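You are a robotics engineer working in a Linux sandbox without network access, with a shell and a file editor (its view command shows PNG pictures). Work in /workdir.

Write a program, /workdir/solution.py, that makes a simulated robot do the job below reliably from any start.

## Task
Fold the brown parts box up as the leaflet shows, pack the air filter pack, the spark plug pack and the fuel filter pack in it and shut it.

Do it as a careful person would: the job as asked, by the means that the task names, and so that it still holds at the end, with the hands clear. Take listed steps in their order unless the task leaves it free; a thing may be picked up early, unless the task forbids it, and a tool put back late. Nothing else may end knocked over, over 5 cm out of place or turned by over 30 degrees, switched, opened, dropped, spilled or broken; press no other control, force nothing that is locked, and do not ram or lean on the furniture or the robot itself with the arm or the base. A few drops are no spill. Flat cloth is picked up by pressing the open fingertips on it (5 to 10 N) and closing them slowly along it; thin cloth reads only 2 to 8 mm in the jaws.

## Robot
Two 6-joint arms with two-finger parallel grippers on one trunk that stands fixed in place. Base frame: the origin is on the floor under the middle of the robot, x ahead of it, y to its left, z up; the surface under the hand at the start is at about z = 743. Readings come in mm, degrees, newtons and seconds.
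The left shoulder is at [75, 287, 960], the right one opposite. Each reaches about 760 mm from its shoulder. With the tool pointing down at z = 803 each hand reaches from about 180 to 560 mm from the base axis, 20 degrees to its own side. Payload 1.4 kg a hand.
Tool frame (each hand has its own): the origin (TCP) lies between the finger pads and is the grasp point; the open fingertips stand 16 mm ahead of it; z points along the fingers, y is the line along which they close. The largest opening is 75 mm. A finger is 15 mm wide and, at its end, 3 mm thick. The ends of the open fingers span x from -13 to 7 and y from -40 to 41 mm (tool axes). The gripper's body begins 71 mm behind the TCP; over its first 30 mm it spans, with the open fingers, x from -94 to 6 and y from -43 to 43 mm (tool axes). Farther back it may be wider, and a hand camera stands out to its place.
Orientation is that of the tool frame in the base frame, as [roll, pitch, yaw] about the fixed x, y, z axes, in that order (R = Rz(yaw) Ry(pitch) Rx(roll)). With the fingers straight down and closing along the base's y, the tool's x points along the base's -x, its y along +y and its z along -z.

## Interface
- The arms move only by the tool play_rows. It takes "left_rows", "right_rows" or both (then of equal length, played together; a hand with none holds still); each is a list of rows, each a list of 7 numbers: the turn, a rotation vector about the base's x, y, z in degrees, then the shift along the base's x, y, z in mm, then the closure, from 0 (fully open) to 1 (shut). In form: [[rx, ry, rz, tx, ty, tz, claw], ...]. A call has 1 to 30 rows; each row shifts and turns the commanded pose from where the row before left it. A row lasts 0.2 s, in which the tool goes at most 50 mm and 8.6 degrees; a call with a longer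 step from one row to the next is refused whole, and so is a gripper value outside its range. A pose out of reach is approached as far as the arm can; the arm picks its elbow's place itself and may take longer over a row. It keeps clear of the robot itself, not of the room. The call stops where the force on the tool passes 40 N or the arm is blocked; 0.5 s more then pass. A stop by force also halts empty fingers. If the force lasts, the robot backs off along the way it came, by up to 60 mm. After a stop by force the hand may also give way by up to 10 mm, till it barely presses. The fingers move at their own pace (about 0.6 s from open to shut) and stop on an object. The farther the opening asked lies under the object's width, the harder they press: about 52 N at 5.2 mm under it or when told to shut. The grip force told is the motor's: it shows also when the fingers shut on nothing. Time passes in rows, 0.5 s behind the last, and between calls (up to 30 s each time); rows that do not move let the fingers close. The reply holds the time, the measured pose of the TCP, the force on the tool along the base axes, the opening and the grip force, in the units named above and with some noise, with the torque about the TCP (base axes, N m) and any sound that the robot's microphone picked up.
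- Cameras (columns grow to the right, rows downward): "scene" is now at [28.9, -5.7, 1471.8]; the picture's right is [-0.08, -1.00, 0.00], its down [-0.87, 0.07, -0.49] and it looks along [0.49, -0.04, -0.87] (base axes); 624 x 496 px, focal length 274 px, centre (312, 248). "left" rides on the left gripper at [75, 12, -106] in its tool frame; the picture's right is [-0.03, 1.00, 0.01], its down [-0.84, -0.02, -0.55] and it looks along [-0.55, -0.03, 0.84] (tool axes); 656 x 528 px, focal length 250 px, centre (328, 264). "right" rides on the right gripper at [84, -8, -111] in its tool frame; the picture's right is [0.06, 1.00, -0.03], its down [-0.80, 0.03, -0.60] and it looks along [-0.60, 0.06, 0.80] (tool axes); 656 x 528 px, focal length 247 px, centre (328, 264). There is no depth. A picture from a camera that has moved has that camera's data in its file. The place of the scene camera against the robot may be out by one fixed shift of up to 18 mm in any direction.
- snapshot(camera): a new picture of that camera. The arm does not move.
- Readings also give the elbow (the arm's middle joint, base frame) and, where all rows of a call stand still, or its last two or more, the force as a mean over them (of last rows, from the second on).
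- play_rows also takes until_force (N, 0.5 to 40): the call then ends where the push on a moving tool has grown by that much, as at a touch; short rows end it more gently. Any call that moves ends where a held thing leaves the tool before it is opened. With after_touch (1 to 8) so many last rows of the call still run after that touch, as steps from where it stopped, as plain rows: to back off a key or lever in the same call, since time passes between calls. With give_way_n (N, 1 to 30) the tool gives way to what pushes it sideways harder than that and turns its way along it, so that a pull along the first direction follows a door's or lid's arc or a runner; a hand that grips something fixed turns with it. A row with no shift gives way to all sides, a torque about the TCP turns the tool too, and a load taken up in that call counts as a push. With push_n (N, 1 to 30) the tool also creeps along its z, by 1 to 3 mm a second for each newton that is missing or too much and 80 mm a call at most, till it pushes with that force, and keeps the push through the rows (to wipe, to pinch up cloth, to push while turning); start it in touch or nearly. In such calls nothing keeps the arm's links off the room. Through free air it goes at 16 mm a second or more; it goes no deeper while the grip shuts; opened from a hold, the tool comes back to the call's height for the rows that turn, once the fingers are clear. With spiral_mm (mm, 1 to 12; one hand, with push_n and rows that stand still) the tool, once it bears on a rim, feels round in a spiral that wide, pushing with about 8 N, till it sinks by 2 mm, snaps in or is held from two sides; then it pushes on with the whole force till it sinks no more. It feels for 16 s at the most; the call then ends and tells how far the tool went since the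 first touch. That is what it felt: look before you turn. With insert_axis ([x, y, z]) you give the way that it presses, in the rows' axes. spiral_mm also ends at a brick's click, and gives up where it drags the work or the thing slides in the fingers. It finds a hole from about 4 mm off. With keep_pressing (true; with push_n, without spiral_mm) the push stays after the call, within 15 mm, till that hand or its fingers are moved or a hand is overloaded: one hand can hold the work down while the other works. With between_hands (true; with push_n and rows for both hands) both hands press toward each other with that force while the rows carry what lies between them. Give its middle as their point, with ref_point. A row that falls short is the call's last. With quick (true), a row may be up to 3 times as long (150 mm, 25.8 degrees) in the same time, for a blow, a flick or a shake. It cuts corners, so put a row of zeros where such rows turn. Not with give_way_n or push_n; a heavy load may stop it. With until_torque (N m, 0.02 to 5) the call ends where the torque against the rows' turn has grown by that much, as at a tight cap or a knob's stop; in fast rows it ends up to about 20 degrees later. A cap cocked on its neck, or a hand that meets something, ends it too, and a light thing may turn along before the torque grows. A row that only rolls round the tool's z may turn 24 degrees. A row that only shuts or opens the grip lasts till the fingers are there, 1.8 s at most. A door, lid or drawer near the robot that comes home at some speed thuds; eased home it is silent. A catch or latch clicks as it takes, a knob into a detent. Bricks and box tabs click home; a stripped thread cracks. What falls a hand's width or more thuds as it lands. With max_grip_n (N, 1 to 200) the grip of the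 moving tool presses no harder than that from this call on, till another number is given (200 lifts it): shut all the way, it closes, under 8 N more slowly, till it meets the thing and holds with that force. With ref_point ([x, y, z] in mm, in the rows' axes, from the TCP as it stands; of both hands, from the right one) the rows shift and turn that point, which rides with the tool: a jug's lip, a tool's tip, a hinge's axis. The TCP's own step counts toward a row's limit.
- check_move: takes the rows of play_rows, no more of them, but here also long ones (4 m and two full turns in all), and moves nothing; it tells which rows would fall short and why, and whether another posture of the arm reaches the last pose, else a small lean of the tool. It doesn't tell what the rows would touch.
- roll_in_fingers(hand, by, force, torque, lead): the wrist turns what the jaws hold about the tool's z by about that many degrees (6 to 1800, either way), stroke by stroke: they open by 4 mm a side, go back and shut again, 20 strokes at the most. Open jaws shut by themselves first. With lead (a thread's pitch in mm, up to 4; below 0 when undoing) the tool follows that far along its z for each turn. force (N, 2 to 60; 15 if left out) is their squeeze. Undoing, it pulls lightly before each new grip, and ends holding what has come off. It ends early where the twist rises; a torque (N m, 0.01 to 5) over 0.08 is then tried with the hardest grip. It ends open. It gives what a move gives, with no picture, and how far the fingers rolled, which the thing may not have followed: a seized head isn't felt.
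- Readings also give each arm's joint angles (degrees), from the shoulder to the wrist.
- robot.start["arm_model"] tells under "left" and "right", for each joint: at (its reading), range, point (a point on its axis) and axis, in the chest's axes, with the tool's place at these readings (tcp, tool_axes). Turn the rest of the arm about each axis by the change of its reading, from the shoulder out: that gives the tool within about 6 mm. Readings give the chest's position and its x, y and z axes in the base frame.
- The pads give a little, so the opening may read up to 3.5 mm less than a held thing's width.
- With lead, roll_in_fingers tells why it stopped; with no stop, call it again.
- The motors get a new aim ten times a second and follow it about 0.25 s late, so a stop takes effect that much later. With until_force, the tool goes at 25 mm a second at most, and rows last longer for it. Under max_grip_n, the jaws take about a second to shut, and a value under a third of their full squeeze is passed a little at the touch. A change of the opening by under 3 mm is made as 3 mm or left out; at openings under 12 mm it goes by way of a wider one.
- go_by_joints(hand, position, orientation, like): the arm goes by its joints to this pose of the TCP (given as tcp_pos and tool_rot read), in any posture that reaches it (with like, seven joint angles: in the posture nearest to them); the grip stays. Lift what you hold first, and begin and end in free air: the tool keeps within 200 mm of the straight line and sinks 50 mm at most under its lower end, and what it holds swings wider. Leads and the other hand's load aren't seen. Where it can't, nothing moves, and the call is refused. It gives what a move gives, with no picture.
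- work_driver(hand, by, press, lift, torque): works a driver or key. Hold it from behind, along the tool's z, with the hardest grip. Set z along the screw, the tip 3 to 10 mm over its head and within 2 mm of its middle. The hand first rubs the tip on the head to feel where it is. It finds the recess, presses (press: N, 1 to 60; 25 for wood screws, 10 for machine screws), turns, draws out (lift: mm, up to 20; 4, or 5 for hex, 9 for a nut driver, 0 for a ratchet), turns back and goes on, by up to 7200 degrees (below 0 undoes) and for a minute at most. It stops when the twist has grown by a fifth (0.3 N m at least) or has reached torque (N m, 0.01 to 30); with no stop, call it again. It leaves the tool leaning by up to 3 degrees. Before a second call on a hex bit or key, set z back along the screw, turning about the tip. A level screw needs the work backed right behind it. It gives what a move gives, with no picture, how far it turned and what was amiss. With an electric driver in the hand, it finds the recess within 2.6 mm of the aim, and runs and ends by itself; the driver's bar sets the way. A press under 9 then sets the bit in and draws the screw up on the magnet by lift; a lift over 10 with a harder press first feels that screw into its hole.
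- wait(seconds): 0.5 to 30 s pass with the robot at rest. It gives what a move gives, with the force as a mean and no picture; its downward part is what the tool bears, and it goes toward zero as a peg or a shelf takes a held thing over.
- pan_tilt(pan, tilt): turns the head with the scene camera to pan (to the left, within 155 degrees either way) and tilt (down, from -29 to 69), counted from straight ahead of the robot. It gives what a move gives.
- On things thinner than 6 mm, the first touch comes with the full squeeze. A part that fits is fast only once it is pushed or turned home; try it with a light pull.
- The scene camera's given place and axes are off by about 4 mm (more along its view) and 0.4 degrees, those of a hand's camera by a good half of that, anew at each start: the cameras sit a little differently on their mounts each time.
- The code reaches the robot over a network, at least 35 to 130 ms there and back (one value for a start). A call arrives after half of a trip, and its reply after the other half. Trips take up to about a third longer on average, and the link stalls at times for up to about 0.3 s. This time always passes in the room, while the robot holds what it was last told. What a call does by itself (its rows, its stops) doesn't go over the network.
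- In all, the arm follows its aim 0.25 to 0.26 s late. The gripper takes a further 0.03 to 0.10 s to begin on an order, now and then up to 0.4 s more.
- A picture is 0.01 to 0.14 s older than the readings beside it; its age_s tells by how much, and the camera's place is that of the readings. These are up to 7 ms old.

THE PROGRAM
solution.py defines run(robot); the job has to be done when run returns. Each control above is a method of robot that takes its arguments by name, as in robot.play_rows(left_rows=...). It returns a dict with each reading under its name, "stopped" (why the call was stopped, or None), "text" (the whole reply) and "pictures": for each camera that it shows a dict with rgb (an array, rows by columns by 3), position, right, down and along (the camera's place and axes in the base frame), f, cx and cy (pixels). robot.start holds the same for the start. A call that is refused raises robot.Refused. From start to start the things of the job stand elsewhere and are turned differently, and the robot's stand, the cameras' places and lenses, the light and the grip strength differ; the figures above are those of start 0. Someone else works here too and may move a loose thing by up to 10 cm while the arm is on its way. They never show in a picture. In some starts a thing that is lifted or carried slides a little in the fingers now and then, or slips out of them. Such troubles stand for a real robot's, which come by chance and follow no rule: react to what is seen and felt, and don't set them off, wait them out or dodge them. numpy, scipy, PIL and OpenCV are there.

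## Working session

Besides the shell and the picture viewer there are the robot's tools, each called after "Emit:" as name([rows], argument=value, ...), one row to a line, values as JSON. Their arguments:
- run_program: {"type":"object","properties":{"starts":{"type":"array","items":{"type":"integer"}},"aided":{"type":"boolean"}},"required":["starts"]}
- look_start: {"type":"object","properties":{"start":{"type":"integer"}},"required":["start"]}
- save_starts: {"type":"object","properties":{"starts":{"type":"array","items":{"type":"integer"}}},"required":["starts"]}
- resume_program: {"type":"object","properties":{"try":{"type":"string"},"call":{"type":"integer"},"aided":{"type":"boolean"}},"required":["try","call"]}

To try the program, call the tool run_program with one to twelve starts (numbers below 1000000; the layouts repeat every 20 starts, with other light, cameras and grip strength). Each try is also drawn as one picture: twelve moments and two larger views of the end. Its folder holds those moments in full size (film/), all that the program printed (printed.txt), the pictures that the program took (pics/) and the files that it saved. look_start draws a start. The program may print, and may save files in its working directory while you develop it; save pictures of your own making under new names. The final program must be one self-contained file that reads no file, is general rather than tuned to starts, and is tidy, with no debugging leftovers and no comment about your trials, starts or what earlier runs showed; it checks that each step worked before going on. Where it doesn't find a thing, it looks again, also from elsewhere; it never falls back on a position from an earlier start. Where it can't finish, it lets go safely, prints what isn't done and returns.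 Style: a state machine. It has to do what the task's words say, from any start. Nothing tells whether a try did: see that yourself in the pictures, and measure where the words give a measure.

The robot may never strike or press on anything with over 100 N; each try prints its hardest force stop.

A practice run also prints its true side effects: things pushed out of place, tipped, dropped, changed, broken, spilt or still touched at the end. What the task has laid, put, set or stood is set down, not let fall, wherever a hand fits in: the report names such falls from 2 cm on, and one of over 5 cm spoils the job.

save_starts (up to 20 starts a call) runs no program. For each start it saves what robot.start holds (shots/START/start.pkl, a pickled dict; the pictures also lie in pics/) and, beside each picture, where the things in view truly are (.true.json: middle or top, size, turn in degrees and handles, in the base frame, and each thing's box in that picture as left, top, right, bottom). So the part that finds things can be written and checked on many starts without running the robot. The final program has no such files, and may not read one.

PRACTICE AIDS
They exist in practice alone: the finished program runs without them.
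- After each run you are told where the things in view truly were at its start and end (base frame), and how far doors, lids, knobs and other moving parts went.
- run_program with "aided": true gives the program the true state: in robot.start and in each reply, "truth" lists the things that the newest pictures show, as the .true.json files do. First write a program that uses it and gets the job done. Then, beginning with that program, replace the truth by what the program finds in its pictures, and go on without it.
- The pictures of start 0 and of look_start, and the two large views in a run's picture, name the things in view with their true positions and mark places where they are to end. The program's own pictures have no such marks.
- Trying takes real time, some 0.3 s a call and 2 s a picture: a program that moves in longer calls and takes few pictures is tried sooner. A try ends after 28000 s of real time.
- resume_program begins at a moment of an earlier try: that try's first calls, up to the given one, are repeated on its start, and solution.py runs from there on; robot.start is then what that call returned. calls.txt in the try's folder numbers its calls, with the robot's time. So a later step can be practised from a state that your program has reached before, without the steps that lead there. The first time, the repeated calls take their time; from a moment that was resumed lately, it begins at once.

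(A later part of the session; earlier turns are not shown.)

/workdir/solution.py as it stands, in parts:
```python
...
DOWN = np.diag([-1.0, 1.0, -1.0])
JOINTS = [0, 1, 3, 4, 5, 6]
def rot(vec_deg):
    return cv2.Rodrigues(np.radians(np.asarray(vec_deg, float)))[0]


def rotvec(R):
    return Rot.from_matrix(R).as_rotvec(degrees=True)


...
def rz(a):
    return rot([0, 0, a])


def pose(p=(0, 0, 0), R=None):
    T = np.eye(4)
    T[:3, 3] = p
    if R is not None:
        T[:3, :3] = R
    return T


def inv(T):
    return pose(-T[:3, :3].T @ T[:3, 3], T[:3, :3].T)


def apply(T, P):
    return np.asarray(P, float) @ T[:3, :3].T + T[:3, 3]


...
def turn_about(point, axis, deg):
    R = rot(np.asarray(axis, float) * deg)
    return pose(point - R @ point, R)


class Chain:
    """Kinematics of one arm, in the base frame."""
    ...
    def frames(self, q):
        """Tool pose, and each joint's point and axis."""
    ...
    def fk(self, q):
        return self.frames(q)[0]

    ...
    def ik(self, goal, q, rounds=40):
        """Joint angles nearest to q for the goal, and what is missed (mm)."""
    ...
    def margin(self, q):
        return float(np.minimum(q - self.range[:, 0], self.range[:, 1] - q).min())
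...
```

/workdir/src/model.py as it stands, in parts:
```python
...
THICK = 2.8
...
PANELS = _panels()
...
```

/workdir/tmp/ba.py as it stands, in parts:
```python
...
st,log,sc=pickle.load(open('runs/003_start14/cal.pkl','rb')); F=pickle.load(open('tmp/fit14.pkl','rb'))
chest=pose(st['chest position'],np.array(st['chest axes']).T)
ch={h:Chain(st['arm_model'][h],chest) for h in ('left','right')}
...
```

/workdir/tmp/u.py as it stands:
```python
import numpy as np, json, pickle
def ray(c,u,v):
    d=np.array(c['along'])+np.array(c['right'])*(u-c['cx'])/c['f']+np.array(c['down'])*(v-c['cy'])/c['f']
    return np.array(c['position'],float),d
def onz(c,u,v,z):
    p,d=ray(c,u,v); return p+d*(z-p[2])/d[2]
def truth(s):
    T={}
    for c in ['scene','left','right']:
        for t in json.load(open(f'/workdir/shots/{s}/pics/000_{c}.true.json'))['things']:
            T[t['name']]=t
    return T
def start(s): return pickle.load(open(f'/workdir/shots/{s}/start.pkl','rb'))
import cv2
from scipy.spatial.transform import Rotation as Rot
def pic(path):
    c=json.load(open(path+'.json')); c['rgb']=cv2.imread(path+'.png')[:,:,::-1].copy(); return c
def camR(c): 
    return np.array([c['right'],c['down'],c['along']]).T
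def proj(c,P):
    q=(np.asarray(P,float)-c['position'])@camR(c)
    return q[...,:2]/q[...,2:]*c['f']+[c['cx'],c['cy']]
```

View /workdir/tmp/a.png

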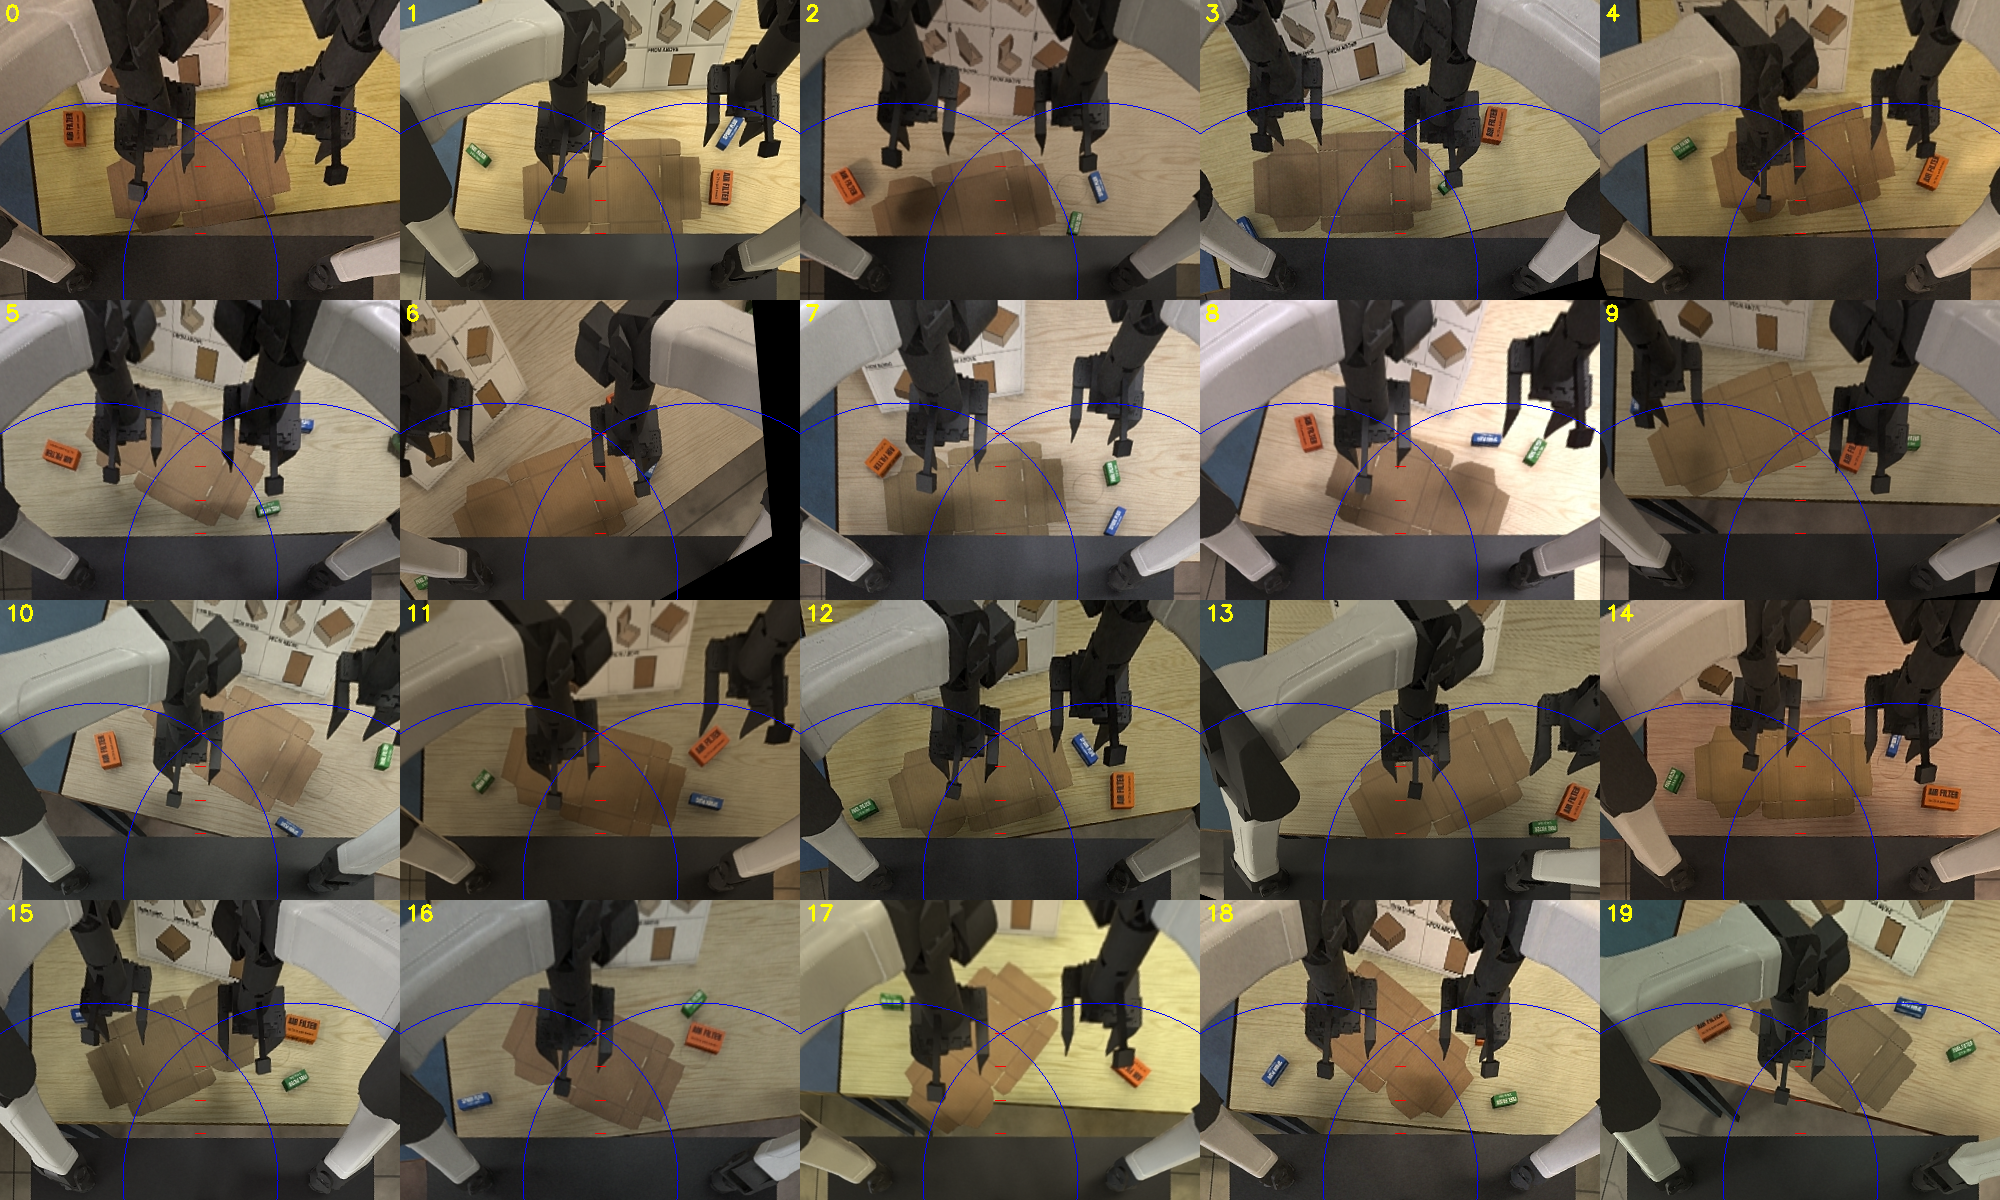

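```bash
cd /workdir
cat > src/arm.py <<'EOF'


# ---- Arms ----

HANDS = ("left", "right")
TIP = np.array([4.0, 0.0, 16.0])     # end of the shut fingers, tool frame
OPENING = 75.0


class Trouble(Exception):
    """A step cannot be carried out."""


def between(A, B, t):
    return pose(A[:3, 3] + (B[:3, 3] - A[:3, 3]) * t, rot(rotvec(B[:3, :3] @ A[:3, :3].T) * t) @ A[:3, :3])


def gap(A, B):
    return np.linalg.norm(B[:3, 3] - A[:3, 3]), np.linalg.norm(rotvec(B[:3, :3] @ A[:3, :3].T))


def tool_at(point, R, local=TIP):
    """Tool pose with orientation R that puts a point of the tool at the given place."""
    return pose(np.asarray(point, float) - R @ local, R)


class Arm:
    """One arm: its readings, its commanded pose and the calibration that links them to the truth."""

    def __init__(self, name, start):
        self.name = name
        self.side = 1 if name == "left" else -1
        chest = pose(start["chest position"], np.array(start["chest axes"]).T)
        self.chain = Chain(start["arm_model"][name], chest)
        self.offset = np.zeros(6)        # true joint angles less their readings
        self.mount = np.zeros(7)         # camera shift, turn and focal length error
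        self.claw = 0.0
        self.swing = 0.0                 # way the first joint last turned, for its play
        self.q_read = None
        self.read(start)
        self.sync()

    def read(self, reply):
        n = self.name
        q = np.array(reply[n + "_joint angles"], float)[JOINTS]
        if self.q_read is not None:
            self.swing = float(np.clip(self.swing + (q[0] - self.q_read[0]) / PLAY, -1, 1))
        self.q_read = q
        R = Rot.from_euler("xyz", reply[n + "_tool_rot"], degrees=True).as_matrix()
        self.as_read = pose(reply[n + "_tcp_pos"], R)
        self.force = np.array(reply.get(n + "_mean force", reply[n + "_contact_force"]), float)
        self.width = float(reply[n + "_grip_width"])

    def sync(self):
        self.aim, self.q = self.as_read.copy(), self.q_read.copy()

    def state(self):
        _, points, axes = self.chain.frames(self.q_read)
        return points, axes, self.as_read.copy(), self.swing

    def true_pose(self, state=None, offset=None):
        points, axes, T, swing = state or self.state()
        dq = (self.offset if offset is None else offset) - np.array([PLAY * swing, 0, 0, 0, 0, 0])
        for j in range(5, -1, -1):
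            T = turn_about(points[j], axes[j], dq[j]) @ T
        return T

    def goal(self):
        """Where the tool truly is if it has reached its command."""
        return self.chain.fk(self.q + self.offset)

    def solve(self, T, q=None):
        """Commanded joint angles for a true pose, or None if out of reach."""
        q, miss = self.chain.ik(T, (self.q if q is None else q) + self.offset)
        q = q - self.offset
        return q if miss < 0.5 and self.chain.margin(q) > 0.5 and q[2] > 8 else None

    def solve_anew(self, T):
        """The same, from the usual elbow-up posture."""
        shoulder = self.chain.point[0]
        wrist = apply(T, [-44, 0, -190]) - shoulder
        heading = np.degrees(np.arctan2(wrist[1], wrist[0]))
        turn = heading * np.sign(self.chain.axis[0][2])
        for roll in (0, 80, -80):
            q = self.solve(T, np.array([turn, 45, 85, 50, 90, roll], float))
            if q is not None:
                return q
        return None


PLAY = 0.14


class Rig:
    """The robot, moved in calibrated coordinates."""

    def __init__(self, robot):
        self.robot = robot
        self.arm = {h: Arm(h, robot.start) for h in HANDS}
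        self.sounds = []
        self.stopped = None

    def take(self, reply):
        for arm in self.arm.values():
            arm.read(reply)
        self.stopped = reply["stopped"]
        self.sounds += [line for line in reply["text"].splitlines() if line.startswith(("sound", "heard"))]
        return reply

    def play(self, tracks, **options):
        """Plays lists of (joint angles, closure), one entry a row. False if the call was stopped."""
        count = max(len(t) for t in tracks.values())
        for first in range(0, count, 30):
            rows = {}
            for h, track in tracks.items():
                arm = self.arm[h]
                rows[h + "_rows"] = []
                for k in range(first, min(first + 30, count)):
                    arm.q, arm.claw = track[min(k, len(track) - 1)]
                    T = arm.chain.fk(arm.q)
                    step = [*rotvec(T[:3, :3] @ arm.aim[:3, :3].T), *(T[:3, 3] - arm.aim[:3, 3]), arm.claw]
                    rows[h + "_rows"].append([float(v) for v in step])
                    arm.aim = T
            self.take(self.robot.play_rows(**rows, **options))
            if self.stopped:
                for h in tracks:
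                    self.arm[h].sync()
                return False
        return True

    def track(self, hand, poses, claw=None, step=30.0, turn=6.0):
        """Rows through true poses, or (pose, closure) pairs, in straight pieces."""
        arm = self.arm[hand]
        T, q, c = arm.goal(), arm.q, arm.claw if claw is None else claw
        out = []
        for item in poses:
            goal, c_goal = item if isinstance(item, tuple) else (item, c)
            shift, angle = gap(T, goal)
            n = int(max(shift / step, angle / turn) - 1e-6) + 1
            for k in range(1, n + 1):
                q = arm.solve(between(T, goal, k / n), q)
                if q is None:
                    raise Trouble(f"the {hand} hand cannot reach {np.round(goal[:3, 3])}")
                out.append((q, c + (c_goal - c) * k / n))
            T, c = goal, c_goal
        return out

    def move(self, hand, poses, claw=None, step=30.0, turn=6.0, **options):
        return self.play({hand: self.track(hand, poses, claw, step, turn)}, **options)

    def joint_track(self, hand, q_goal, claw=None, q_from=None):
        arm = self.arm[hand]
        q0 = arm.q if q_from is None else q_from
        n = 1
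        while True:
            qs = [q0 + (q_goal - q0) * k / n for k in range(n + 1)]
            Ts = [arm.chain.fk(q) for q in qs]
            worst = max(max(d / 40, a / 7.5) for d, a in map(gap, Ts, Ts[1:]))
            if worst <= 1:
                return [(q, arm.claw if claw is None else claw) for q in qs[1:]]
            n = max(n + 1, int(n * worst))

    def grip(self, hand, claw, **options):
        return self.play({hand: [(self.arm[hand].q, claw)] * 2}, **options)

    def rest(self, seconds=0.5):
        self.take(self.robot.wait(seconds=seconds))

    def look(self, camera):
        picture = self.robot.snapshot(camera=camera)["pictures"][camera]
        return View(picture, self.arm.get(camera))
EOF
cat > src/view.py <<'EOF'


# ---- Pictures ----

class View:
    """A picture with its camera; a hand camera's place follows the arm's calibration."""

    def __init__(self, picture, arm=None):
        self.rgb = np.asarray(picture["rgb"])
        self.log = np.log(self.rgb.astype(np.float32) + 6)
        self.f = float(picture["f"])
        self.centre = np.array([picture["cx"], picture["cy"]], float) - 0.5
        u, _, vt = np.linalg.svd(np.array([picture["right"], picture["down"], picture["along"]], float).T)
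        self.given = pose(picture["position"], u @ vt)
        self.arm = arm
        self.name = arm.name if arm else "scene"
        if arm:
            self.state = arm.state()
            self.width = arm.width
            self.bracket = inv(arm.as_read) @ self.given
        self.fix = np.zeros(7)

    def camera(self, offset=None, mount=None):
        """Camera pose and focal length."""
        if self.arm is None:
            m, T = self.fix if mount is None else mount, self.given
        else:
            m, T = self.arm.mount if mount is None else mount, self.arm.true_pose(self.state, offset) @ self.bracket
        return T @ pose(m[:3], rot(m[3:6])), self.f * (1 + m[6] / 100)

    def pixels(self, Q, f):
        return Q[..., :2] / np.maximum(Q[..., 2:], 1.0) * f + self.centre

    def project(self, P):
        C, f = self.camera()
        return self.pixels(apply(inv(C), P), f)

    def on_plane(self, uv, z):
        C, f = self.camera()
        uv = np.asarray(uv, float)
        d = np.concatenate([(uv - self.centre) / f, np.ones(uv.shape[:-1] + (1,))], -1) @ C[:3, :3].T
        return C[:3, 3] + d * (z - C[2, 3]) / d[..., 2:]


def sample(image, uv, outside=np.nan):
    """Bilinear samples of a float image at pixel places of any shape."""
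    flat = np.clip(uv.reshape(-1, 2), -9, 9999).astype(np.float32)
    pad = (-len(flat)) % 512
    grid = np.vstack([flat, np.zeros((pad, 2), np.float32)]).reshape(-1, 512, 2)
    out = cv2.remap(image, grid, None, cv2.INTER_LINEAR, borderMode=cv2.BORDER_CONSTANT, borderValue=(outside,) * 4)
    return out.reshape((-1,) + image.shape[2:])[:len(flat)].reshape(uv.shape[:-1] + image.shape[2:])


def in_polygon(polygon, P):
    """Which of the points P[..., 2] lie in the polygon."""
    inside = np.zeros(P.shape[:-1], bool)
    for (x0, y0), (x1, y1) in zip(polygon, polygon[1:] + polygon[:1]):
        if y0 != y1:
            inside ^= ((y0 > P[..., 1]) != (y1 > P[..., 1])) & (P[..., 0] < x0 + (x1 - x0) * (P[..., 1] - y0) / (y1 - y0))
    return inside


def blank_outline(step=5.0):
    """Points along the flat blank's outline, with outward normals."""
    points, normals = [], []
    for _, _, _, polygon in PANELS.values():
        corners = np.array(polygon, float)
        sense = np.sign(cv2.contourArea(corners.astype(np.float32), True))
        for a, b in zip(corners, np.roll(corners, -1, 0)):
            length = np.linalg.norm(b - a)
            d = (b - a) / length
            for t in np.arange(4, length - 3, step):
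                points.append(a + d * t)
                normals.append(np.array([d[1], -d[0]]) * sense)
    P, N = np.array(points), np.array(normals)
    free = ~np.any([in_polygon(p[3], P + N * 6) for p in PANELS.values()], 0)
    return np.c_[P[free], np.zeros(free.sum())], np.c_[N[free], np.zeros(free.sum())]


OUTLINE, OUTWARD = blank_outline()
BENCH_OVER_CARD = np.array([0.15, 0.4, 0.45], np.float32)     # the bench is lighter than the card, most so in blue


def flat_pose(b):
    return pose(b[:3], rz(b[3]))


def find_blank(view, z):
    """Searches a picture for the flat blank: [x, y, z, yaw] and the share of its outline that shows."""
    cell = 3.0
    xs, ys = np.arange(-100, 1000, cell), np.arange(-750, 750, cell)
    grid = np.stack([*np.meshgrid(xs, ys, indexing="ij"), np.full((len(xs), len(ys)), z)], -1)
    top = sample(cv2.GaussianBlur(view.log, (0, 0), 0.7), view.project(grid))
    light = cv2.GaussianBlur(top @ BENCH_OVER_CARD, (0, 0), 1.0)
    gx, gy = np.gradient(light)
    warm = cv2.erode((top[..., 0] - top[..., 2] > 0.12).astype(np.uint8), np.ones((5, 5), np.uint8))
    size = np.maximum(np.hypot(gx, gy), 0.03)
    gx, gy = np.nan_to_num(gx / size * warm), np.nan_to_num(gy / size * warm)
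    best = (0, None)
    P, N = OUTLINE[::2], OUTWARD[::2]
    i0, i1, j0, j1 = 100, 250, 130, 370
    for yaw in np.arange(-180, 180, 2.0):
        shifts = np.round(P @ rz(yaw).T / cell).astype(int)
        score = np.zeros((i1 - i0, j1 - j0), np.float32)
        for (di, dj, _), n in zip(shifts, N @ rz(yaw).T):
            a = max(0, -(i0 + di))
            window = (slice(i0 + di + a, i1 + di), slice(j0 + dj, j1 + dj))
            part = np.maximum(gx[window] * n[0] + gy[window] * n[1], 0) ** 2
            score[a:a + len(part)] += part
        i, j = np.unravel_index(score.argmax(), score.shape)
        if score[i, j] > best[0]:
            best = (score[i, j], np.array([xs[i0 + i], ys[j0 + j], z, yaw]))
    return best[1], best[0] / len(P)


def match_outline(view, B, reach):
    """Finds the blank's edge near its expected place: box points, their pixels and edge normals."""
    C, f = view.camera()
    T = inv(C) @ B
    P = OUTLINE.copy()
    P[:, 2] = np.where(((inv(T)[:3, 3] - P) * OUTWARD).sum(1) > 0, -THICK / 2, THICK / 2)
    Q = apply(T, P)
    uv = view.pixels(Q, f)
    along = view.pixels(apply(T, P + np.cross(OUTWARD, [0, 0, 1])), f) - uv
    along /= np.maximum(np.linalg.norm(along, axis=1, keepdims=True), 1e-9)
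    n = along[:, ::-1] * [1, -1]
    n *= np.sign(((view.pixels(apply(T, P + OUTWARD), f) - uv) * n).sum(1, keepdims=True))
    s = np.arange(-reach - 2, reach + 2.01, 0.5)
    line = uv[:, None] + n[:, None] * s[None, :, None]
    image = cv2.GaussianBlur(view.log, (0, 0), 0.6 if reach < 8 else 1.2)
    colour = sum(sample(image, line + k * along[:, None]) for k in (-1.5, 0, 1.5)) / 3
    light = colour @ BENCH_OVER_CARD
    warm = colour[..., 0] - colour[..., 2]
    step = np.nan_to_num(light[:, 4:] - light[:, :-4]) * (warm[:, :-4] > 0.25)
    i = np.clip(np.argmax(step * (1 - 0.3 * np.abs(s[2:-2]) / reach), 1), 1, step.shape[1] - 2)
    k = np.arange(len(i))
    a, b, c = step[k, i - 1], step[k, i], step[k, i + 1]
    shift = s[2:-2][i] + 0.5 * np.clip(0.5 * (a - c) / np.minimum(a - 2 * b + c, -1e-6), -1, 1)
    ok = (Q[:, 2] > 40) & (b > 0.07) & (a > 0) & (c > 0) & ~hidden_by_gripper(view, uv)
    return P[ok], (uv + n * shift[:, None])[ok], n[ok]


FINGER = np.array([[7, 0, 17], [7, 4, 17], [-2, 0, 17], [-2, 4, 17], [8, 0, -72], [8, 26, -72], [-60, 0, -72], [-60, 26, -72]], float)


def gripper_parts(width):
    """Corner points of the convex pieces of a hand, in its tool frame."""
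    body = np.array([[x, y, z] for x in (-94, 8) for y in (-50, 50) for z in (-68, -101)], float)
    wrist = np.array([[x, y, z] for x in (-76, -12) for y in (-32, 32) for z in (-101, -215)], float)
    return [(FINGER + [0, width / 2, 0]) * [1, s, 1] for s in (-1, 1)] + [body, wrist]


def hidden_by_gripper(view, uv):
    """Which pixels a hand camera's own gripper covers."""
    if view.arm is None:
        return np.zeros(len(uv), bool)
    C, f = view.camera()
    T = inv(C) @ view.arm.true_pose(view.state)
    mask = np.zeros(view.rgb.shape[:2], np.uint8)
    for part in gripper_parts(view.width):
        hull = cv2.convexHull(np.clip(view.pixels(apply(T, part), f), -3000, 3000).astype(np.int32))
        cv2.fillConvexPoly(mask, hull, 1)
    return sample(cv2.dilate(mask, np.ones((9, 9), np.uint8)).astype(np.float32), uv, 1.0) > 0


def find_fingertips(view):
    """Tool points and pixels of those fingertips that stand out against their background."""
    C, f = view.camera()
    T = inv(C) @ view.arm.true_pose(view.state)
    red = view.rgb[..., 0].astype(np.float32)
    out = []
    for s in (-1, 1) if view.width > 20 else (0,):
        point = np.array([5.1, s * (view.width / 2 + 1.8), 16.0])
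        u, v = view.pixels(apply(T, point), f).astype(int)
        window = red[v - 16:v + 22, u - 16:u + 17]
        light, dark = np.median(window[:5]), np.percentile(window[-6:], 12)
        if light < 1.6 * dark or window[:5].min() < 0.7 * light:
            continue
        fine = cv2.resize(window, None, fx=4, fy=4, interpolation=cv2.INTER_CUBIC) < (light + dark) / 2
        labels = cv2.connectedComponents(fine.astype(np.uint8))[1]
        rows, cols = np.nonzero(labels == np.bincount(labels[-8:][labels[-8:] > 0]).argmax())
        top = rows.min()
        if top > 20:
            out.append((point, np.array([(cols[rows < top + 8].mean() + 0.5) / 4 + u - 16.5, top / 4 + v - 16.5])))
    return out


def gauss_newton(residuals, x, prior, sigma, scale, rounds=4):
    """Robust fit with a Gaussian prior; gives the parameters, the residuals and the covariance."""
    x = x.copy()
    for k in range(rounds):
        e = residuals(x)
        if k % 2 == 0:
            J = np.array([(residuals(x + d) - e) / 0.02 for d in np.eye(len(x)) * 0.02]).T
        w = 1 / (1 + (e / scale) ** 2) / (3 * scale) ** 2
        H = J.T @ (J * w[:, None]) + np.diag(1 / sigma ** 2)
        x -= np.linalg.solve(H, J.T @ (w * e) + (x - prior) / sigma ** 2)
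    return x, residuals(x), np.linalg.inv(H)


OFFSET_SIGMA = np.array([0.7, 0.7, 0.9, 2.0, 2.0, 2.0])
MOUNT_SIGMA = np.array([1.8, 1.8, 2.5, 0.25, 0.25, 0.25, 0.5])


class Survey:
    """Fits the flat blank's places and all cameras' errors to the pictures taken of it."""

    def __init__(self, arms):
        self.arms = arms
        self.scene = np.zeros(7)
        self.places = []         # [x, y, yaw] for each place that the blank has lain in
        self.z = None
        self.shots = []          # (view, index of its place)

    def blank(self, index=-1):
        x, y, yaw = self.places[index]
        return flat_pose([x, y, self.z, yaw])

    def _pack(self):
        arms = [np.r_[a.offset, a.mount] for a in self.arms.values()]
        return np.r_[np.concatenate(arms), self.scene, self.z, np.ravel(self.places)]

    def _unpack(self, x):
        for k, a in enumerate(self.arms.values()):
            a.offset, a.mount = x[13 * k:13 * k + 6].copy(), x[13 * k + 6:13 * k + 13].copy()
        self.scene, self.z, self.places = x[26:33].copy(), x[33], list(x[34:].reshape(-1, 3).copy())
        for view, _ in self.shots:
            view.fix = self.scene

    def add(self, view):
        view.fix = self.scene
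        view.tips = find_fingertips(view) if view.arm else []
        self.shots.append((view, len(self.places) - 1))

    def fit(self, reaches, fresh=1):
        """Refits everything, matching the last `fresh` pictures anew; gives their shares of good matches."""
        for reach in reaches:
            for view, index in self.shots[-fresh:]:
                view.matches = match_outline(view, self.blank(index), reach)
            x = self._pack()
            prior = np.r_[np.zeros(33), x[33:]]
            sigma = np.r_[np.tile(np.r_[OFFSET_SIGMA, MOUNT_SIGMA], 2), 8, 8, 9, 0.4, 0.4, 0.4, 0.5, 15,
                          np.tile([30, 30, 8], len(self.places))]
            self._unpack(gauss_newton(self._residuals, x, prior, sigma, max(0.6, reach / 5))[0])
        x = self._pack()
        return [(int((np.abs(self._errors(x, v, i)[:len(v.matches[0])]) < 1.5).sum()), len(v.matches[0])) for v, i in self.shots[-fresh:]]

    def _errors(self, x, view, index):
        k = 13 * HANDS.index(view.name) if view.arm else 20
        own = np.r_[x[k:k + 13], x[33], x[34 + 3 * index:37 + 3 * index]]
        memo = getattr(view, "memo", None)
        if memo and memo[0] is view.matches and np.array_equal(memo[1], own):
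            return memo[2]
        C, f = view.camera(own[:6], own[6:13])
        P, uv, n = view.matches
        e = ((view.pixels(apply(inv(C) @ flat_pose(own[[14, 15, 13, 16]]), P), f) - uv) * n).sum(1)
        if view.tips:
            T = inv(view.bracket @ pose(own[6:9], rot(own[9:12])))
            e = np.r_[e, np.concatenate([view.pixels(apply(T, p), f) - at for p, at in view.tips] * 12)]
        view.memo = (view.matches, own, e)
        return e

    def _residuals(self, x):
        return np.concatenate([self._errors(x, view, index) for view, index in self.shots])

    def coarse_turn(self, view):
        """Brings an uncalibrated hand camera near enough for matching, by trying wrist errors."""
        arm, B = view.arm, self.blank()
        light = cv2.GaussianBlur(view.log @ BENCH_OVER_CARD, (0, 0), 2.5)
        gv, gu = np.gradient(light)
        warm = cv2.erode((view.log[..., 0] - view.log[..., 2] > 0.1).astype(np.uint8), np.ones((9, 9), np.uint8))
        slope = (np.dstack([gu, gv]) * (warm / np.maximum(np.hypot(gu, gv), 0.015))[..., None]).astype(np.float32)
        P, N = apply(B, OUTLINE[::2]), OUTWARD[::2] @ B[:3, :3].T
        best = (-1, None)
        steps = np.arange(-7, 7.1, 1.0)
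        for turn in np.stack(np.meshgrid(steps, steps, steps[::2]), -1).reshape(-1, 3):
            offset = arm.offset + np.r_[0, 0, 0, turn]
            C, f = view.camera(offset)
            uv = view.pixels(apply(inv(C), P), f)
            n = view.pixels(apply(inv(C), P + N), f) - uv
            n /= np.maximum(np.linalg.norm(n, axis=1, keepdims=True), 1e-9)
            score = (np.maximum((sample(slope, uv, 0.0) * n).sum(1), 0) ** 3).sum()
            if score > best[0]:
                best = (score, offset)
        arm.offset = best[1]
EOF
cat > tmp/lib.py <<'EOF'
import sys; sys.path.insert(0,'/workdir/tmp')
from u import *
for _n in ('kin','model','arm','view'): exec(compile(open(f'/workdir/src/{_n}.py').read(),_n,'exec'))
np.set_printoptions(suppress=True,linewidth=200,precision=2)
EOF
cat > tmp/t1.py <<'EOF'
from lib import *
import time
for s in range(20):
    st=start(s); t0=time.time(); b,sc=find_blank(View(st['pictures']['scene']),742.)
    t=truth(s)['brown parts box']
    print(s,(b-[*t['centre'],t['yaw']]).round(0),round(sc,2),round(time.time()-t0,1),end=' | ')
st,log,sc=pickle.load(open('runs/003_start14/cal.pkl','rb'))
arms={h:Arm(h,st) for h in HANDS}; S=Survey(arms); v=View(sc); b,_=find_blank(v,742.); S.z=b[2]; S.places=[b[[0,1,3]]]; S.add(v); print(S.fit([4,2]))
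for k in [1,3,4,7,9,15,22,23,24,25,31,40]:
    h,q,w,c=log[k]; t0=time.time()
    arms[h].read(log[k-1][2]); arms[h].read(w); v=View(c,arms[h])
    if k in (1,22): S.coarse_turn(v)
    S.add(v); r=S.fit([14,8,4] if k in (1,22) else [10,4]); print(h,r,len(v.tips),arms[h].offset,arms[h].mount,S.places[0],round(S.z,1),round(time.time()-t0,1))
print(S.fit([3,3],13),S.scene); print(*[a.offset for a in arms.values()],S.places[0],S.z)
EOF
python3 tmp/t1.py
```

```text
0 [10. -2. -2. -1.] 0.53 2.1 | 1 [5. 1. 8. 0.] 0.56 2.1 | 2 [ 0.  3.  7. -1.] 0.58 2.1 | 3 [-6. -5.  6.  0.] 0.86 2.1 | 4 [ 4.  4.  0. -1.] 0.84 2.1 | 5 [ 5.  3. -4.  0.] 0.7 2.1 | 6 [1. 5. 0. 0.] 0.54 2.1 | 7 [13.  3. -6. -1.] 0.41 2.1 | 8 [2. 5. 6. 0.] 0.55 2.1 | 9 [14.  0.  0. -1.] 0.81 2.2 | 10 [-6.  2. 10. -1.] 0.63 2.2 | 11 [ 5.  3.  0. -1.] 0.72 2.1 | 12 [ 3.  4. -9.  0.] 0.52 2.1 | 13 [ 4. -1. -8. -1.] 0.41 2.1 | 14 [ 1. -8.  0. -1.] 0.75 2.1 | 15 [-6. -5.  1.  0.] 0.7 2.1 | 16 [-4. -1.  9.  0.] 0.75 2.1 | 17 [ 4.  1. -3. -1.] 0.63 2.1 | 18 [ 20. -10.  -8.  -1.] 0.62 2.1 | 19 [ 0. -6. 10.  1.] 0.63 2.1 | [(302, 303)]
left [(176, 179)] 2 [ 0.75  0.06 -0.16 -0.19  2.64 -2.86] [-2.13 -0.3   0.09 -0.05 -0.13  0.05 -0.07] [395.36  -1.83   2.83] 741.7 0.3
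left [(86, 133)] 2 [ 0.37 -0.69 -0.62  0.84  2.5  -3.38] [-2.27 -0.25 -0.08 -0.05 -0.09  0.1  -0.15] [394.31   0.61   2.62] 748.9 0.0
left [(189, 201)] 2 [ 0.47 -0.8  -0.38  0.46  2.67 -3.42] [-2.19 -0.37 -0.03 -0.06 -0.15  0.07 -0.13] [396.48  -0.55   2.65] 748.6 0.1
left [(188, 197)] 2 [ 0.64  0.48 -0.8  -0.45  2.58 -3.11] [-2.58 -0.52 -0.24 -0.13 -0.04  0.15 -0.09] [399.53  -4.94   2.75] 742.2 0.1
left [(110, 120)] 2 [ 0.66  1.19 -1.02 -0.73  2.67 -3.08] [-2.47 -0.5  -0.04 -0.12 -0.07  0.08 -0.32] [400.32  -5.31   2.76] 739.3 0.1
left [(223, 241)] 2 [ 0.66  1.14 -0.66 -0.98  2.53 -3.07] [-2.57 -0.65  0.05 -0.17 -0.04  0.12 -0.29] [399.14  -5.66   2.78] 738.0 0.1
right [(152, 152)] 2 [ 0.08  0.17  0.15 -1.71  0.48 -0.72] [-0.9  -0.13  0.16 -0.01 -0.08  0.02  0.02] [399.32  -5.66   2.79] 739.2 0.4
right [(179, 193)] 2 [ 0.39  0.29  0.38 -2.36  0.76 -0.58] [-0.92 -0.39  0.16 -0.05 -0.01  0.04  0.16] [399.98  -4.97   2.91] 738.4 0.1
right [(151, 167)] 2 [ 0.16  0.18  0.41 -2.37  0.45 -0.86] [-1.41  0.42  0.06  0.22  0.12  0.1  -0.08] [400.04  -5.03   3.01] 738.8 0.1
right [(137, 141)] 2 [ 0.15  0.09  1.81 -4.03  0.48 -0.86] [-1.17  0.75 -0.66  0.25  0.04  0.01 -0.18] [399.45  -5.36   3.06] 735.8 0.1
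right [(121, 179)] 2 [-0.02  0.08  1.51 -3.49  0.29 -0.86] [-1.46  0.42 -0.73  0.16  0.1   0.08 -0.33] [398.29  -6.67   2.87] 736.8 0.1
right [(171, 187)] 2 [-0.07  0.04  1.06 -2.92  0.16 -0.89] [-1.39  0.28 -0.54  0.1   0.08  0.06 -0.16] [398.7   -6.42   2.94] 738.1 0.2
[(302, 303), (177, 178), (58, 121), (187, 200), (180, 197), (109, 120), (222, 239), (144, 149), (153, 193), (151, 166), (59, 140), (137, 173), (165, 180)] [-6.52 -0.18  5.87 -0.14 -0.34 -0.05  0.16]
[ 0.75  1.24 -0.52 -1.23  2.48 -3.03] [-0.17  0.06  1.28 -3.13  0.11 -0.89] [398.66  -6.5    2.78] 736.6867724848428
```

```bash
cd /workdir; cat > src/job0.py <<'EOF'


# ---- The job ----

BENCH_Z = 742.0


def hand_frame(yaw=0.0, lean=(0.0, 0.0)):
    """Tool orientation: turned by yaw about the vertical, then its fingers swung toward +x and +y by lean."""
    return rot([lean[1], -lean[0], 0]) @ rz(yaw) @ DOWN


class Base:
    def __init__(self, robot):
        self.rig = Rig(robot)
        self.arm = self.rig.arm
        self.survey = Survey(self.arm)
        self.box = None

    def park_q(self, hand):
        return self.arm[hand].solve_anew(pose([270, 420 * self.arm[hand].side, 960], DOWN))

    def park(self, *hands, claw=None):
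        self.rig.play({h: self.rig.joint_track(h, self.park_q(h), claw) for h in hands})

    def fly(self, hand, T, claw=None):
        q = self.arm[hand].solve_anew(T)
        if q is None:
            raise Trouble(f"the {hand} hand cannot reach {np.round(T[:3, 3])}")
        self.rig.play({hand: self.rig.joint_track(hand, q, claw)})

    def find(self):
        self.park(*HANDS, claw=0.0)
        self.rig.robot.pan_tilt(pan=0, tilt=62)
        view = self.rig.look("scene")
        b, share = find_blank(view, BENCH_Z)
        self.survey.z, self.survey.places = b[2], [b[[0, 1, 3]]]
        self.survey.add(view)
        print("blank", b, share, self.survey.fit([5, 3]))

    def calibrate(self):
        S = self.survey
        for hand in HANDS:
            arm = self.arm[hand]
            s = arm.side
            first = True
            for yaw, lean, dy, d in ((0, (15, 0), 0, 190), (-70, (10, -20), 60, 140), (20, (0, 10), 100, 110),
                                     (60, (20, -15), -40, 130), (-30, (30, -25), -90, 120)):
                target = apply(S.blank(), [0, 70, 0]) + [0, dy * s, 0]
                for more in (0, 8, 16, 24):
                    R = hand_frame(yaw * s, (lean[0] + more, lean[1] * s))
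                    T = tool_at(target, R, np.array([30, 0, d]))
                    q = arm.solve_anew(T)
                    if q is not None and q[2] > 25 and apply(T, [84, 0, -111])[0] > 190:
                        break
                else:
                    print("skip", hand, yaw)
                    continue
                self.rig.play({hand: self.rig.joint_track(hand, q) + [(q, 0.0)] * 2})
                view = self.rig.look(hand)
                if first:
                    S.coarse_turn(view)
                S.add(view)
                print(hand, S.fit([14, 8, 4] if first else [10, 4]), len(view.tips))
                first = False
            self.park(hand)
        print(S.fit([4, 3], len(S.shots)))
        self.box = S.blank()
        print(*[np.r_[a.offset, a.mount].round(2) for a in self.arm.values()], S.places, S.z, sep="\n")
EOF
cat > src/dev.py <<'EOF'


import pickle, base64, zlib, io, traceback
np.set_printoptions(suppress=True, linewidth=200, precision=1)
class Proxy:
    def __init__(s, robot, n=0):
        s._r = robot; s.n = n; s.start = robot.start; s.Refused = robot.Refused; s.truth = {}; s.t = 0
        s._note(robot.start)
    def _note(s, r):
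        for t in r.get('truth', []) or []:
            s.truth[t['name'].replace('brown parts box ', '')] = t
        s.t = r.get('t', s.t)
        known = ('t:', 'left', 'right', 'chest', 'head', 'taken')
        for line in r.get('text', '').splitlines():
            if not line.startswith(known): print('   #', s.n, line[:200])
    def __getattr__(s, k):
        f = getattr(s._r, k)
        def g(**kw):
            r = f(**kw); s.n += 1; s._note(r); return r
        return g
class _P(pickle.Pickler):
    def persistent_id(s, o):
        if isinstance(o, Proxy): return 'robot'
        if isinstance(o, type) and o.__name__ in globals() and globals()[o.__name__] is o and o.__module__ == Proxy.__module__: return 'c:' + o.__name__
class _U(pickle.Unpickler):
    def persistent_load(s, i): return s.robot if i == 'robot' else globals()[i[2:]]
def save_state(job, tag):
    for v, _ in job.survey.shots:
        v.memo = None
    f = io.BytesIO(); keep = [(v, v.log) for v, _ in job.survey.shots]
    for v, _ in keep: v.log = None
    _P(f).dump(job.__dict__)
    for v, l in keep: v.log = l
    open('state_%s_%d.pkl' % (tag, job.rig.robot.n), 'wb').write(f.getvalue())
    print('== saved', tag, 'call', job.rig.robot.n, 't', job.rig.robot.t)
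def load_state(cls, robot):
    u = _U(io.BytesIO(zlib.decompress(base64.b64decode(RESUME[1])))); u.robot = Proxy(robot, RESUME[0])
    job = cls.__new__(cls); job.__dict__.update(u.load())
    for v, _ in job.survey.shots: v.log = np.log(v.rgb.astype(np.float32) + 6)
    return job
SHORT = {'left side': 'side-', 'right side': 'side+', 'left front ear': 'fear-', 'right front ear': 'fear+', 'left back ear': 'bear-', 'right back ear': 'bear+', 'front wall': 'front', 'wall top': 'rim', 'inner wall': 'inner', 'back wall': 'back', 'lid': 'lid', 'lid flap': 'flap', 'left lid wing': 'wing-', 'right lid wing': 'wing+'}
def truth(job, cams=('scene',), tag=''):
    r = job.rig.robot; r.truth.clear()
    for c in cams: job.rig.look(c)
    b = r.truth.get('brown parts box', {})
    print('  T', tag, 'n', r.n, b.get('centre'), b.get('yaw'), b.get('tilt'), {SHORT[k]: round(t['now']) for k, t in r.truth.items() if k in SHORT and abs(t['now']) > .9}, 'unseen', [v for k, v in SHORT.items() if k not in r.truth])
def say(job, tag):
    out = []
    for h, a in job.arm.items():
        if a.goal()[2, 3] < 930:
            p = apply(inv(job.box) @ a.true_pose(), TIP); g = apply(inv(job.box) @ a.goal(), TIP)
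            out.append('%s tip %s lag %s F %s w %.1f' % (h[0], p, p - g, job.box[:3, :3].T @ a.force, a.width))
    print(' ', tag, *out, job.rig.stopped or '')
EOF
cat > build.py <<'EOF'
import sys,glob,base64,zlib,os
# usage: build.py mod1,mod2,.. [run tag]   (dev build, optional resume state)
mods=['kin','model','arm','view']+sys.argv[1].split(',')
src=''.join(open(f'/workdir/src/{m}.py').read() for m in mods)
res='None'
if len(sys.argv)>2:
    f=glob.glob(f'/workdir/runs/{sys.argv[2]}*/state_{sys.argv[3]}_*.pkl')[0]; n=int(f[:-4].split('_')[-1])
    res=repr((n,base64.b64encode(zlib.compress(open(f,'rb').read())).decode())); print('resume',os.path.basename(os.path.dirname(f)),n)
open('/workdir/solution.py','w').write(src+'\nRESUME='+res+'\n')
EOF
cat > src/exp.py <<'EOF'
def run(robot):
    if RESUME: job=load_state(Base,robot)
    else:
        job=Base(Proxy(robot)); job.find(); job.calibrate(); save_state(job,'cal')
    rig=job.rig; B=job.box
    def P(x,y,z): return apply(B,[x,y,z])
    yaw=job.survey.places[-1][2]
    # look at the other gripper
    job.fly('left',pose([380,60,860],hand_frame(0)),0)
    for p,R in (([330,-150,850],hand_frame(90,(0,35))),([300,-130,870],hand_frame(45,(20,35)))):
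        job.fly('right',pose(p,R)); rig.look('right')
    job.park('right')
    RL=hand_frame(yaw)
    job.fly('left',tool_at(P(0,170,60),RL),1)
    for z in (10,6,4,2,0,-2,-4,-6):
        rig.move('left',[tool_at(P(0,170,z),RL)]*3); say(job,'press %d'%z)
    R=hand_frame(yaw,(5,0))
    job.fly('right',tool_at(P(165,-20,60),R),1)
    for z in (10,4,2,0,-2,-3,-4):
        rig.move('right',[tool_at(P(165,-20,z),R)]*3); say(job,'down %d'%z)
    for x in (158,154,151,148,145):
        rig.move('right',[tool_at(P(x,-20,-2),R)]*3); say(job,'in %d'%x)
    truth(job,('scene','right'))
    for a in (5,10,20,30,45):
        rig.move('right',[tool_at(P(96.5+49*np.cos(np.radians(a)),-20,49*np.sin(np.radians(a))-3),R)]*3,step=3); say(job,'arc %d'%a)
        truth(job,('right',))
    save_state(job,'a45')
EOF
python3 build.py job0,dev,exp
```

```text
(no output)
```

Emit:
run_program(starts=[7], aided=true)

```text
start 7: the program crashed; ended at 55 s after 32 calls; force stops 0; side effects: kit box lid is still touched; picture: runs/004_start7/film.png
truly, at the start (base frame, mm): brown parts box middle [307.0, 6.0, 748.0], turned 5.0 degrees; air filter pack middle [408.0, 338.0, 758.0], turned 141.0 degrees; brown parts box inside top [307.0, 7.0, 749.0], turned 5.0 degrees; spark plug pack middle [227.0, -332.0, 758.0], turned -26.0 degrees; fuel filter pack middle [366.0, -322.0, 758.0], turned 13.0 degrees; brown parts box inner wall middle [323.0, -161.0, 748.0], turned to -0.0 degrees (shut 90.0, open 0.0); brown parts box wall top middle [320.0, -132.0, 748.0], turned to -0.0 degrees (shut 90.0, open 0.0); brown parts box front wall middle [317.0, -102.0, 748.0], turned to -0.0 degrees (shut 90.0, open 0.0); brown parts box right front ear middle [440.0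, -90.0, 748.0], turned to -0.0 degrees (shut 90.0, open 0.0); brown parts box back wall middle [298.0, 113.0, 748.0], turned to -0.0 degrees (shut 90.0, open 0.0); brown parts box left front ear middle [195.0, -113.0, 748.0], turned to -0.0 degrees (shut 90.0, open 0.0); brown parts box left back ear middle [175.0, 102.0, 748.0], turned to 0.0 degrees (shut 90.0, open 0.0); brown parts box left side middle [185.0, -6.0, 748.0], turned to 0.0 degrees (shut 90.0, open 0.0); brown parts box lid middle [288.0, 216.0, 748.0], turned to 0.0 degrees (shut 90.0, open 0.0); brown parts box left lid wing middle [176.0, 209.0, 748.0], turned to 0.0 degrees (shut 90.0, open 0.0); brown parts box right side middle [430.0, 17.0, 748.0], turned to 0.0 degrees (shut 90.0, open 0.0)
truly, at the end (base frame, mm): brown parts box middle [307.0, 6.0, 748.0], turned 5.0 degrees; air filter pack middle [408.0, 338.0, 758.0], turned 141.0 degrees; brown parts box inside top [307.0, 7.0, 749.0], turned 5.0 degrees; spark plug pack middle [227.0, -332.0, 758.0], turned -26.0 degrees; fuel filter pack middle [366.0, -322.0, 758.0], turned 13.0 degrees; brown parts box lid middle [288.0, 216.0, 748.0], turned to 0.0 degrees (shut 90.0, open 0.0); brown parts box back wall middle [298.0, 113.0, 748.0], turned to -0.0 degrees (shut 90.0, open 0.0); brown parts box right lid wing middle [400.0, 230.0, 748.0], turned to 0.0 degrees (shut 90.0, open 0.0); brown parts box left lid wing middle [176.0, 209.0, 748.0], turned to 0.0 degrees (shut 90.0, open 0.0); brown parts box right back ear middle [420.0, 124.0, 748.0], turned to -0.0 degrees (shut 90.0, open 0.0); brown parts box lid flap middle [279.0, 314.0, 748.0], turned to 0.0 degrees (shut 90.0, open 0.0); brown parts box left back ear middle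 [175.0, 102.0, 748.0], turned to -0.0 degrees (shut 90.0, open 0.0); brown parts box right side middle [430.0, 17.0, 748.0], turned to -0.0 degrees (shut 90.0, open 0.0); brown parts box left side middle [185.0, -6.0, 748.0], turned to -0.0 degrees (shut 90.0, open 0.0); brown parts box front wall middle [317.0, -102.0, 748.0], turned to -0.0 degrees (shut 90.0, open 0.0); brown parts box right front ear middle [440.0, -90.0, 748.0], turned to -0.0 degrees (shut 90.0, open 0.0)
truly, parts that move: brown parts box inner wall turns from 90 (shut) to 0 (open) degrees: -0 at the start, -0 to -0 on the way, -0 at the end; brown parts box wall top turns from 90 (shut) to 0 (open) degrees: -0 at the start, -0 to -0 on the way, -0 at the end; brown parts box front wall turns from 90 (shut) to 0 (open) degrees: -0 at the start, -0 to -0 on the way, -0 at the end; brown parts box right front ear turns from 90 (shut) to 0 (open) degrees: -0 at the start, -0 to -0 on the way, -0 at the end; brown parts box back wall turns from 90 (shut) to 0 (open) degrees: -0 at the start, -0 to -0 on the way, -0 at the end; brown parts box left front ear turns from 90 (shut) to 0 (open) degrees: -0 at the start, -0 to -0 on the way, -0 at the end; brown parts box left back ear turns from 90 (shut) to 0 (open) degrees: 0 at the start, 0 to 0 on the way, -0 at the end; brown parts box left side turns from 90 (shut) to 0 (open) degrees: 0 at the start, 0 to 0 on the way, -0 at the end
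blank [323.  12. 742.   6.] 0.47920278 [(211, 211)]
skip left 0
left [(149, 160)] 2
left [(114, 118)] 2
left [(110, 136)] 2
skip left -30
skip right 0
right [(152, 160)] 2
right [(96, 118)] 2
right [(96, 111)] 2
skip right -30
[(211, 211), (138, 159), (107, 116), (108, 138), (144, 160), (86, 113), (92, 108)]
[ 0.  -0.2 -0.2 -1.3 -0.7 -2.8 -3.2  0.2 -1.  -0.1  0.1  0.  -0.4]
[ 0.3 -0.7  0.8 -2.9  0.9  3.1 -0.2  1.4  0.4 -0.1  0.1  0.2 -0.1]
[array([311.6,   7.4,   5.1])]
749.6211261896561
== saved cal call 17 t 33.0
  press 10 l tip [  2.2 169.5  12.4] lag [ 2.2 -0.5  2.4] F [ 0.  -0.4  0.9] w 0.0 
  press 6 l tip [  2.4 168.9   7.3] lag [ 2.4 -1.1  1.3] F [-0.3  0.1  1.1] w 0.0 
  press 4 l tip [  1.8 169.6   5.9] lag [ 1.8 -0.4  1.9] F [-0.3  0.1  0.9] w 0.0 
  press 2 l tip [  2.2 169.5   3.6] lag [ 2.2 -0.5  1.6] F [0.3 0.  0.7] w 0.0 
  press 0 l tip [  2.  169.2   2.3] lag [ 2.  -0.8  2.3] F [ 0.1 -0.1  1.1] w 0.0 
  press -2 l tip [  2.  169.4   0.2] lag [ 2.  -0.6  2.2] F [0.  0.5 2.4] w 0.0 
  press -4 l tip [  1.9 169.2   0.2] lag [ 1.9 -0.8  4.2] F [0.4 0.5 3.4] w 0.0 
  press -6 l tip [  1.9 169.1   0.1] lag [ 1.9 -0.9  6.1] F [0.3 0.9 4.7] w 0.0 
Traceback (most recent call last):
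  File "solution.py", line 742, in run
    job.fly('right',tool_at(P(165,-20,60),R),1)
    ~~~~~~~^^^^^^^^^^^^^^^^^^^^^^^^^^^^^^^^^^^^
  File "solution.py", line 631, in fly
    raise Trouble(f"the {hand} hand cannot reach {np.round(T[:3, 3])}")
<run_path>.Trouble: the right hand cannot reach [480.   2. 826.]
```

```bash
cd /workdir; ls runs/004*/pics | grep png | tr '\n' ' '; cat > tmp/mos.py <<'EOF'
import sys,glob,cv2,numpy as np
# mos.py run cols scale sel...   sel: index into sorted pics (python slice or int); hand pics are turned upright
fs=sorted(glob.glob(glob.glob(f'/workdir/runs/{sys.argv[1]}*')[0]+'/pics/*.png'))
cols=int(sys.argv[2]); sc=float(sys.argv[3]); sel=[]
for a in sys.argv[4:]:
    if a in('left','right','scene'): fs=[f for f in fs if a in f]; continue
    sel+= fs[slice(*[int(x) if x else None for x in a.split(':')])] if ':' in a else [fs[int(a)]]
ims=[]
for f in sel:
    m=cv2.imread(f)
    if 'scene' in f: m=cv2.resize(m[130:380,157:467],(656,528),interpolation=cv2.INTER_CUBIC)
    else: m=m[::-1,::-1].copy()
    m=cv2.convertScaleAbs(m,alpha=min(2,235/np.percentile(m,97)))
    m=cv2.resize(m,None,fx=sc,fy=sc,interpolation=cv2.INTER_AREA); cv2.putText(m,f.split('/')[-1][:-4],(3,14),0,.5,(0,255,255),1); ims.append(m)
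while len(ims)%cols: ims.append(ims[0]*0)
cv2.imwrite('/workdir/tmp/a.png',np.vstack([np.hstack(ims[i:i+cols]) for i in range(0,len(ims),cols)]))
EOF
python3 tmp/mos.py 004 2 1 -2:
```

```text
000_left.png 000_right.png 000_scene.png 003_scene.png 006_left.png 008_left.png 011_left.png 015_right.png 017_right.png 020_right.png 025_right.png 028_right.png 
```

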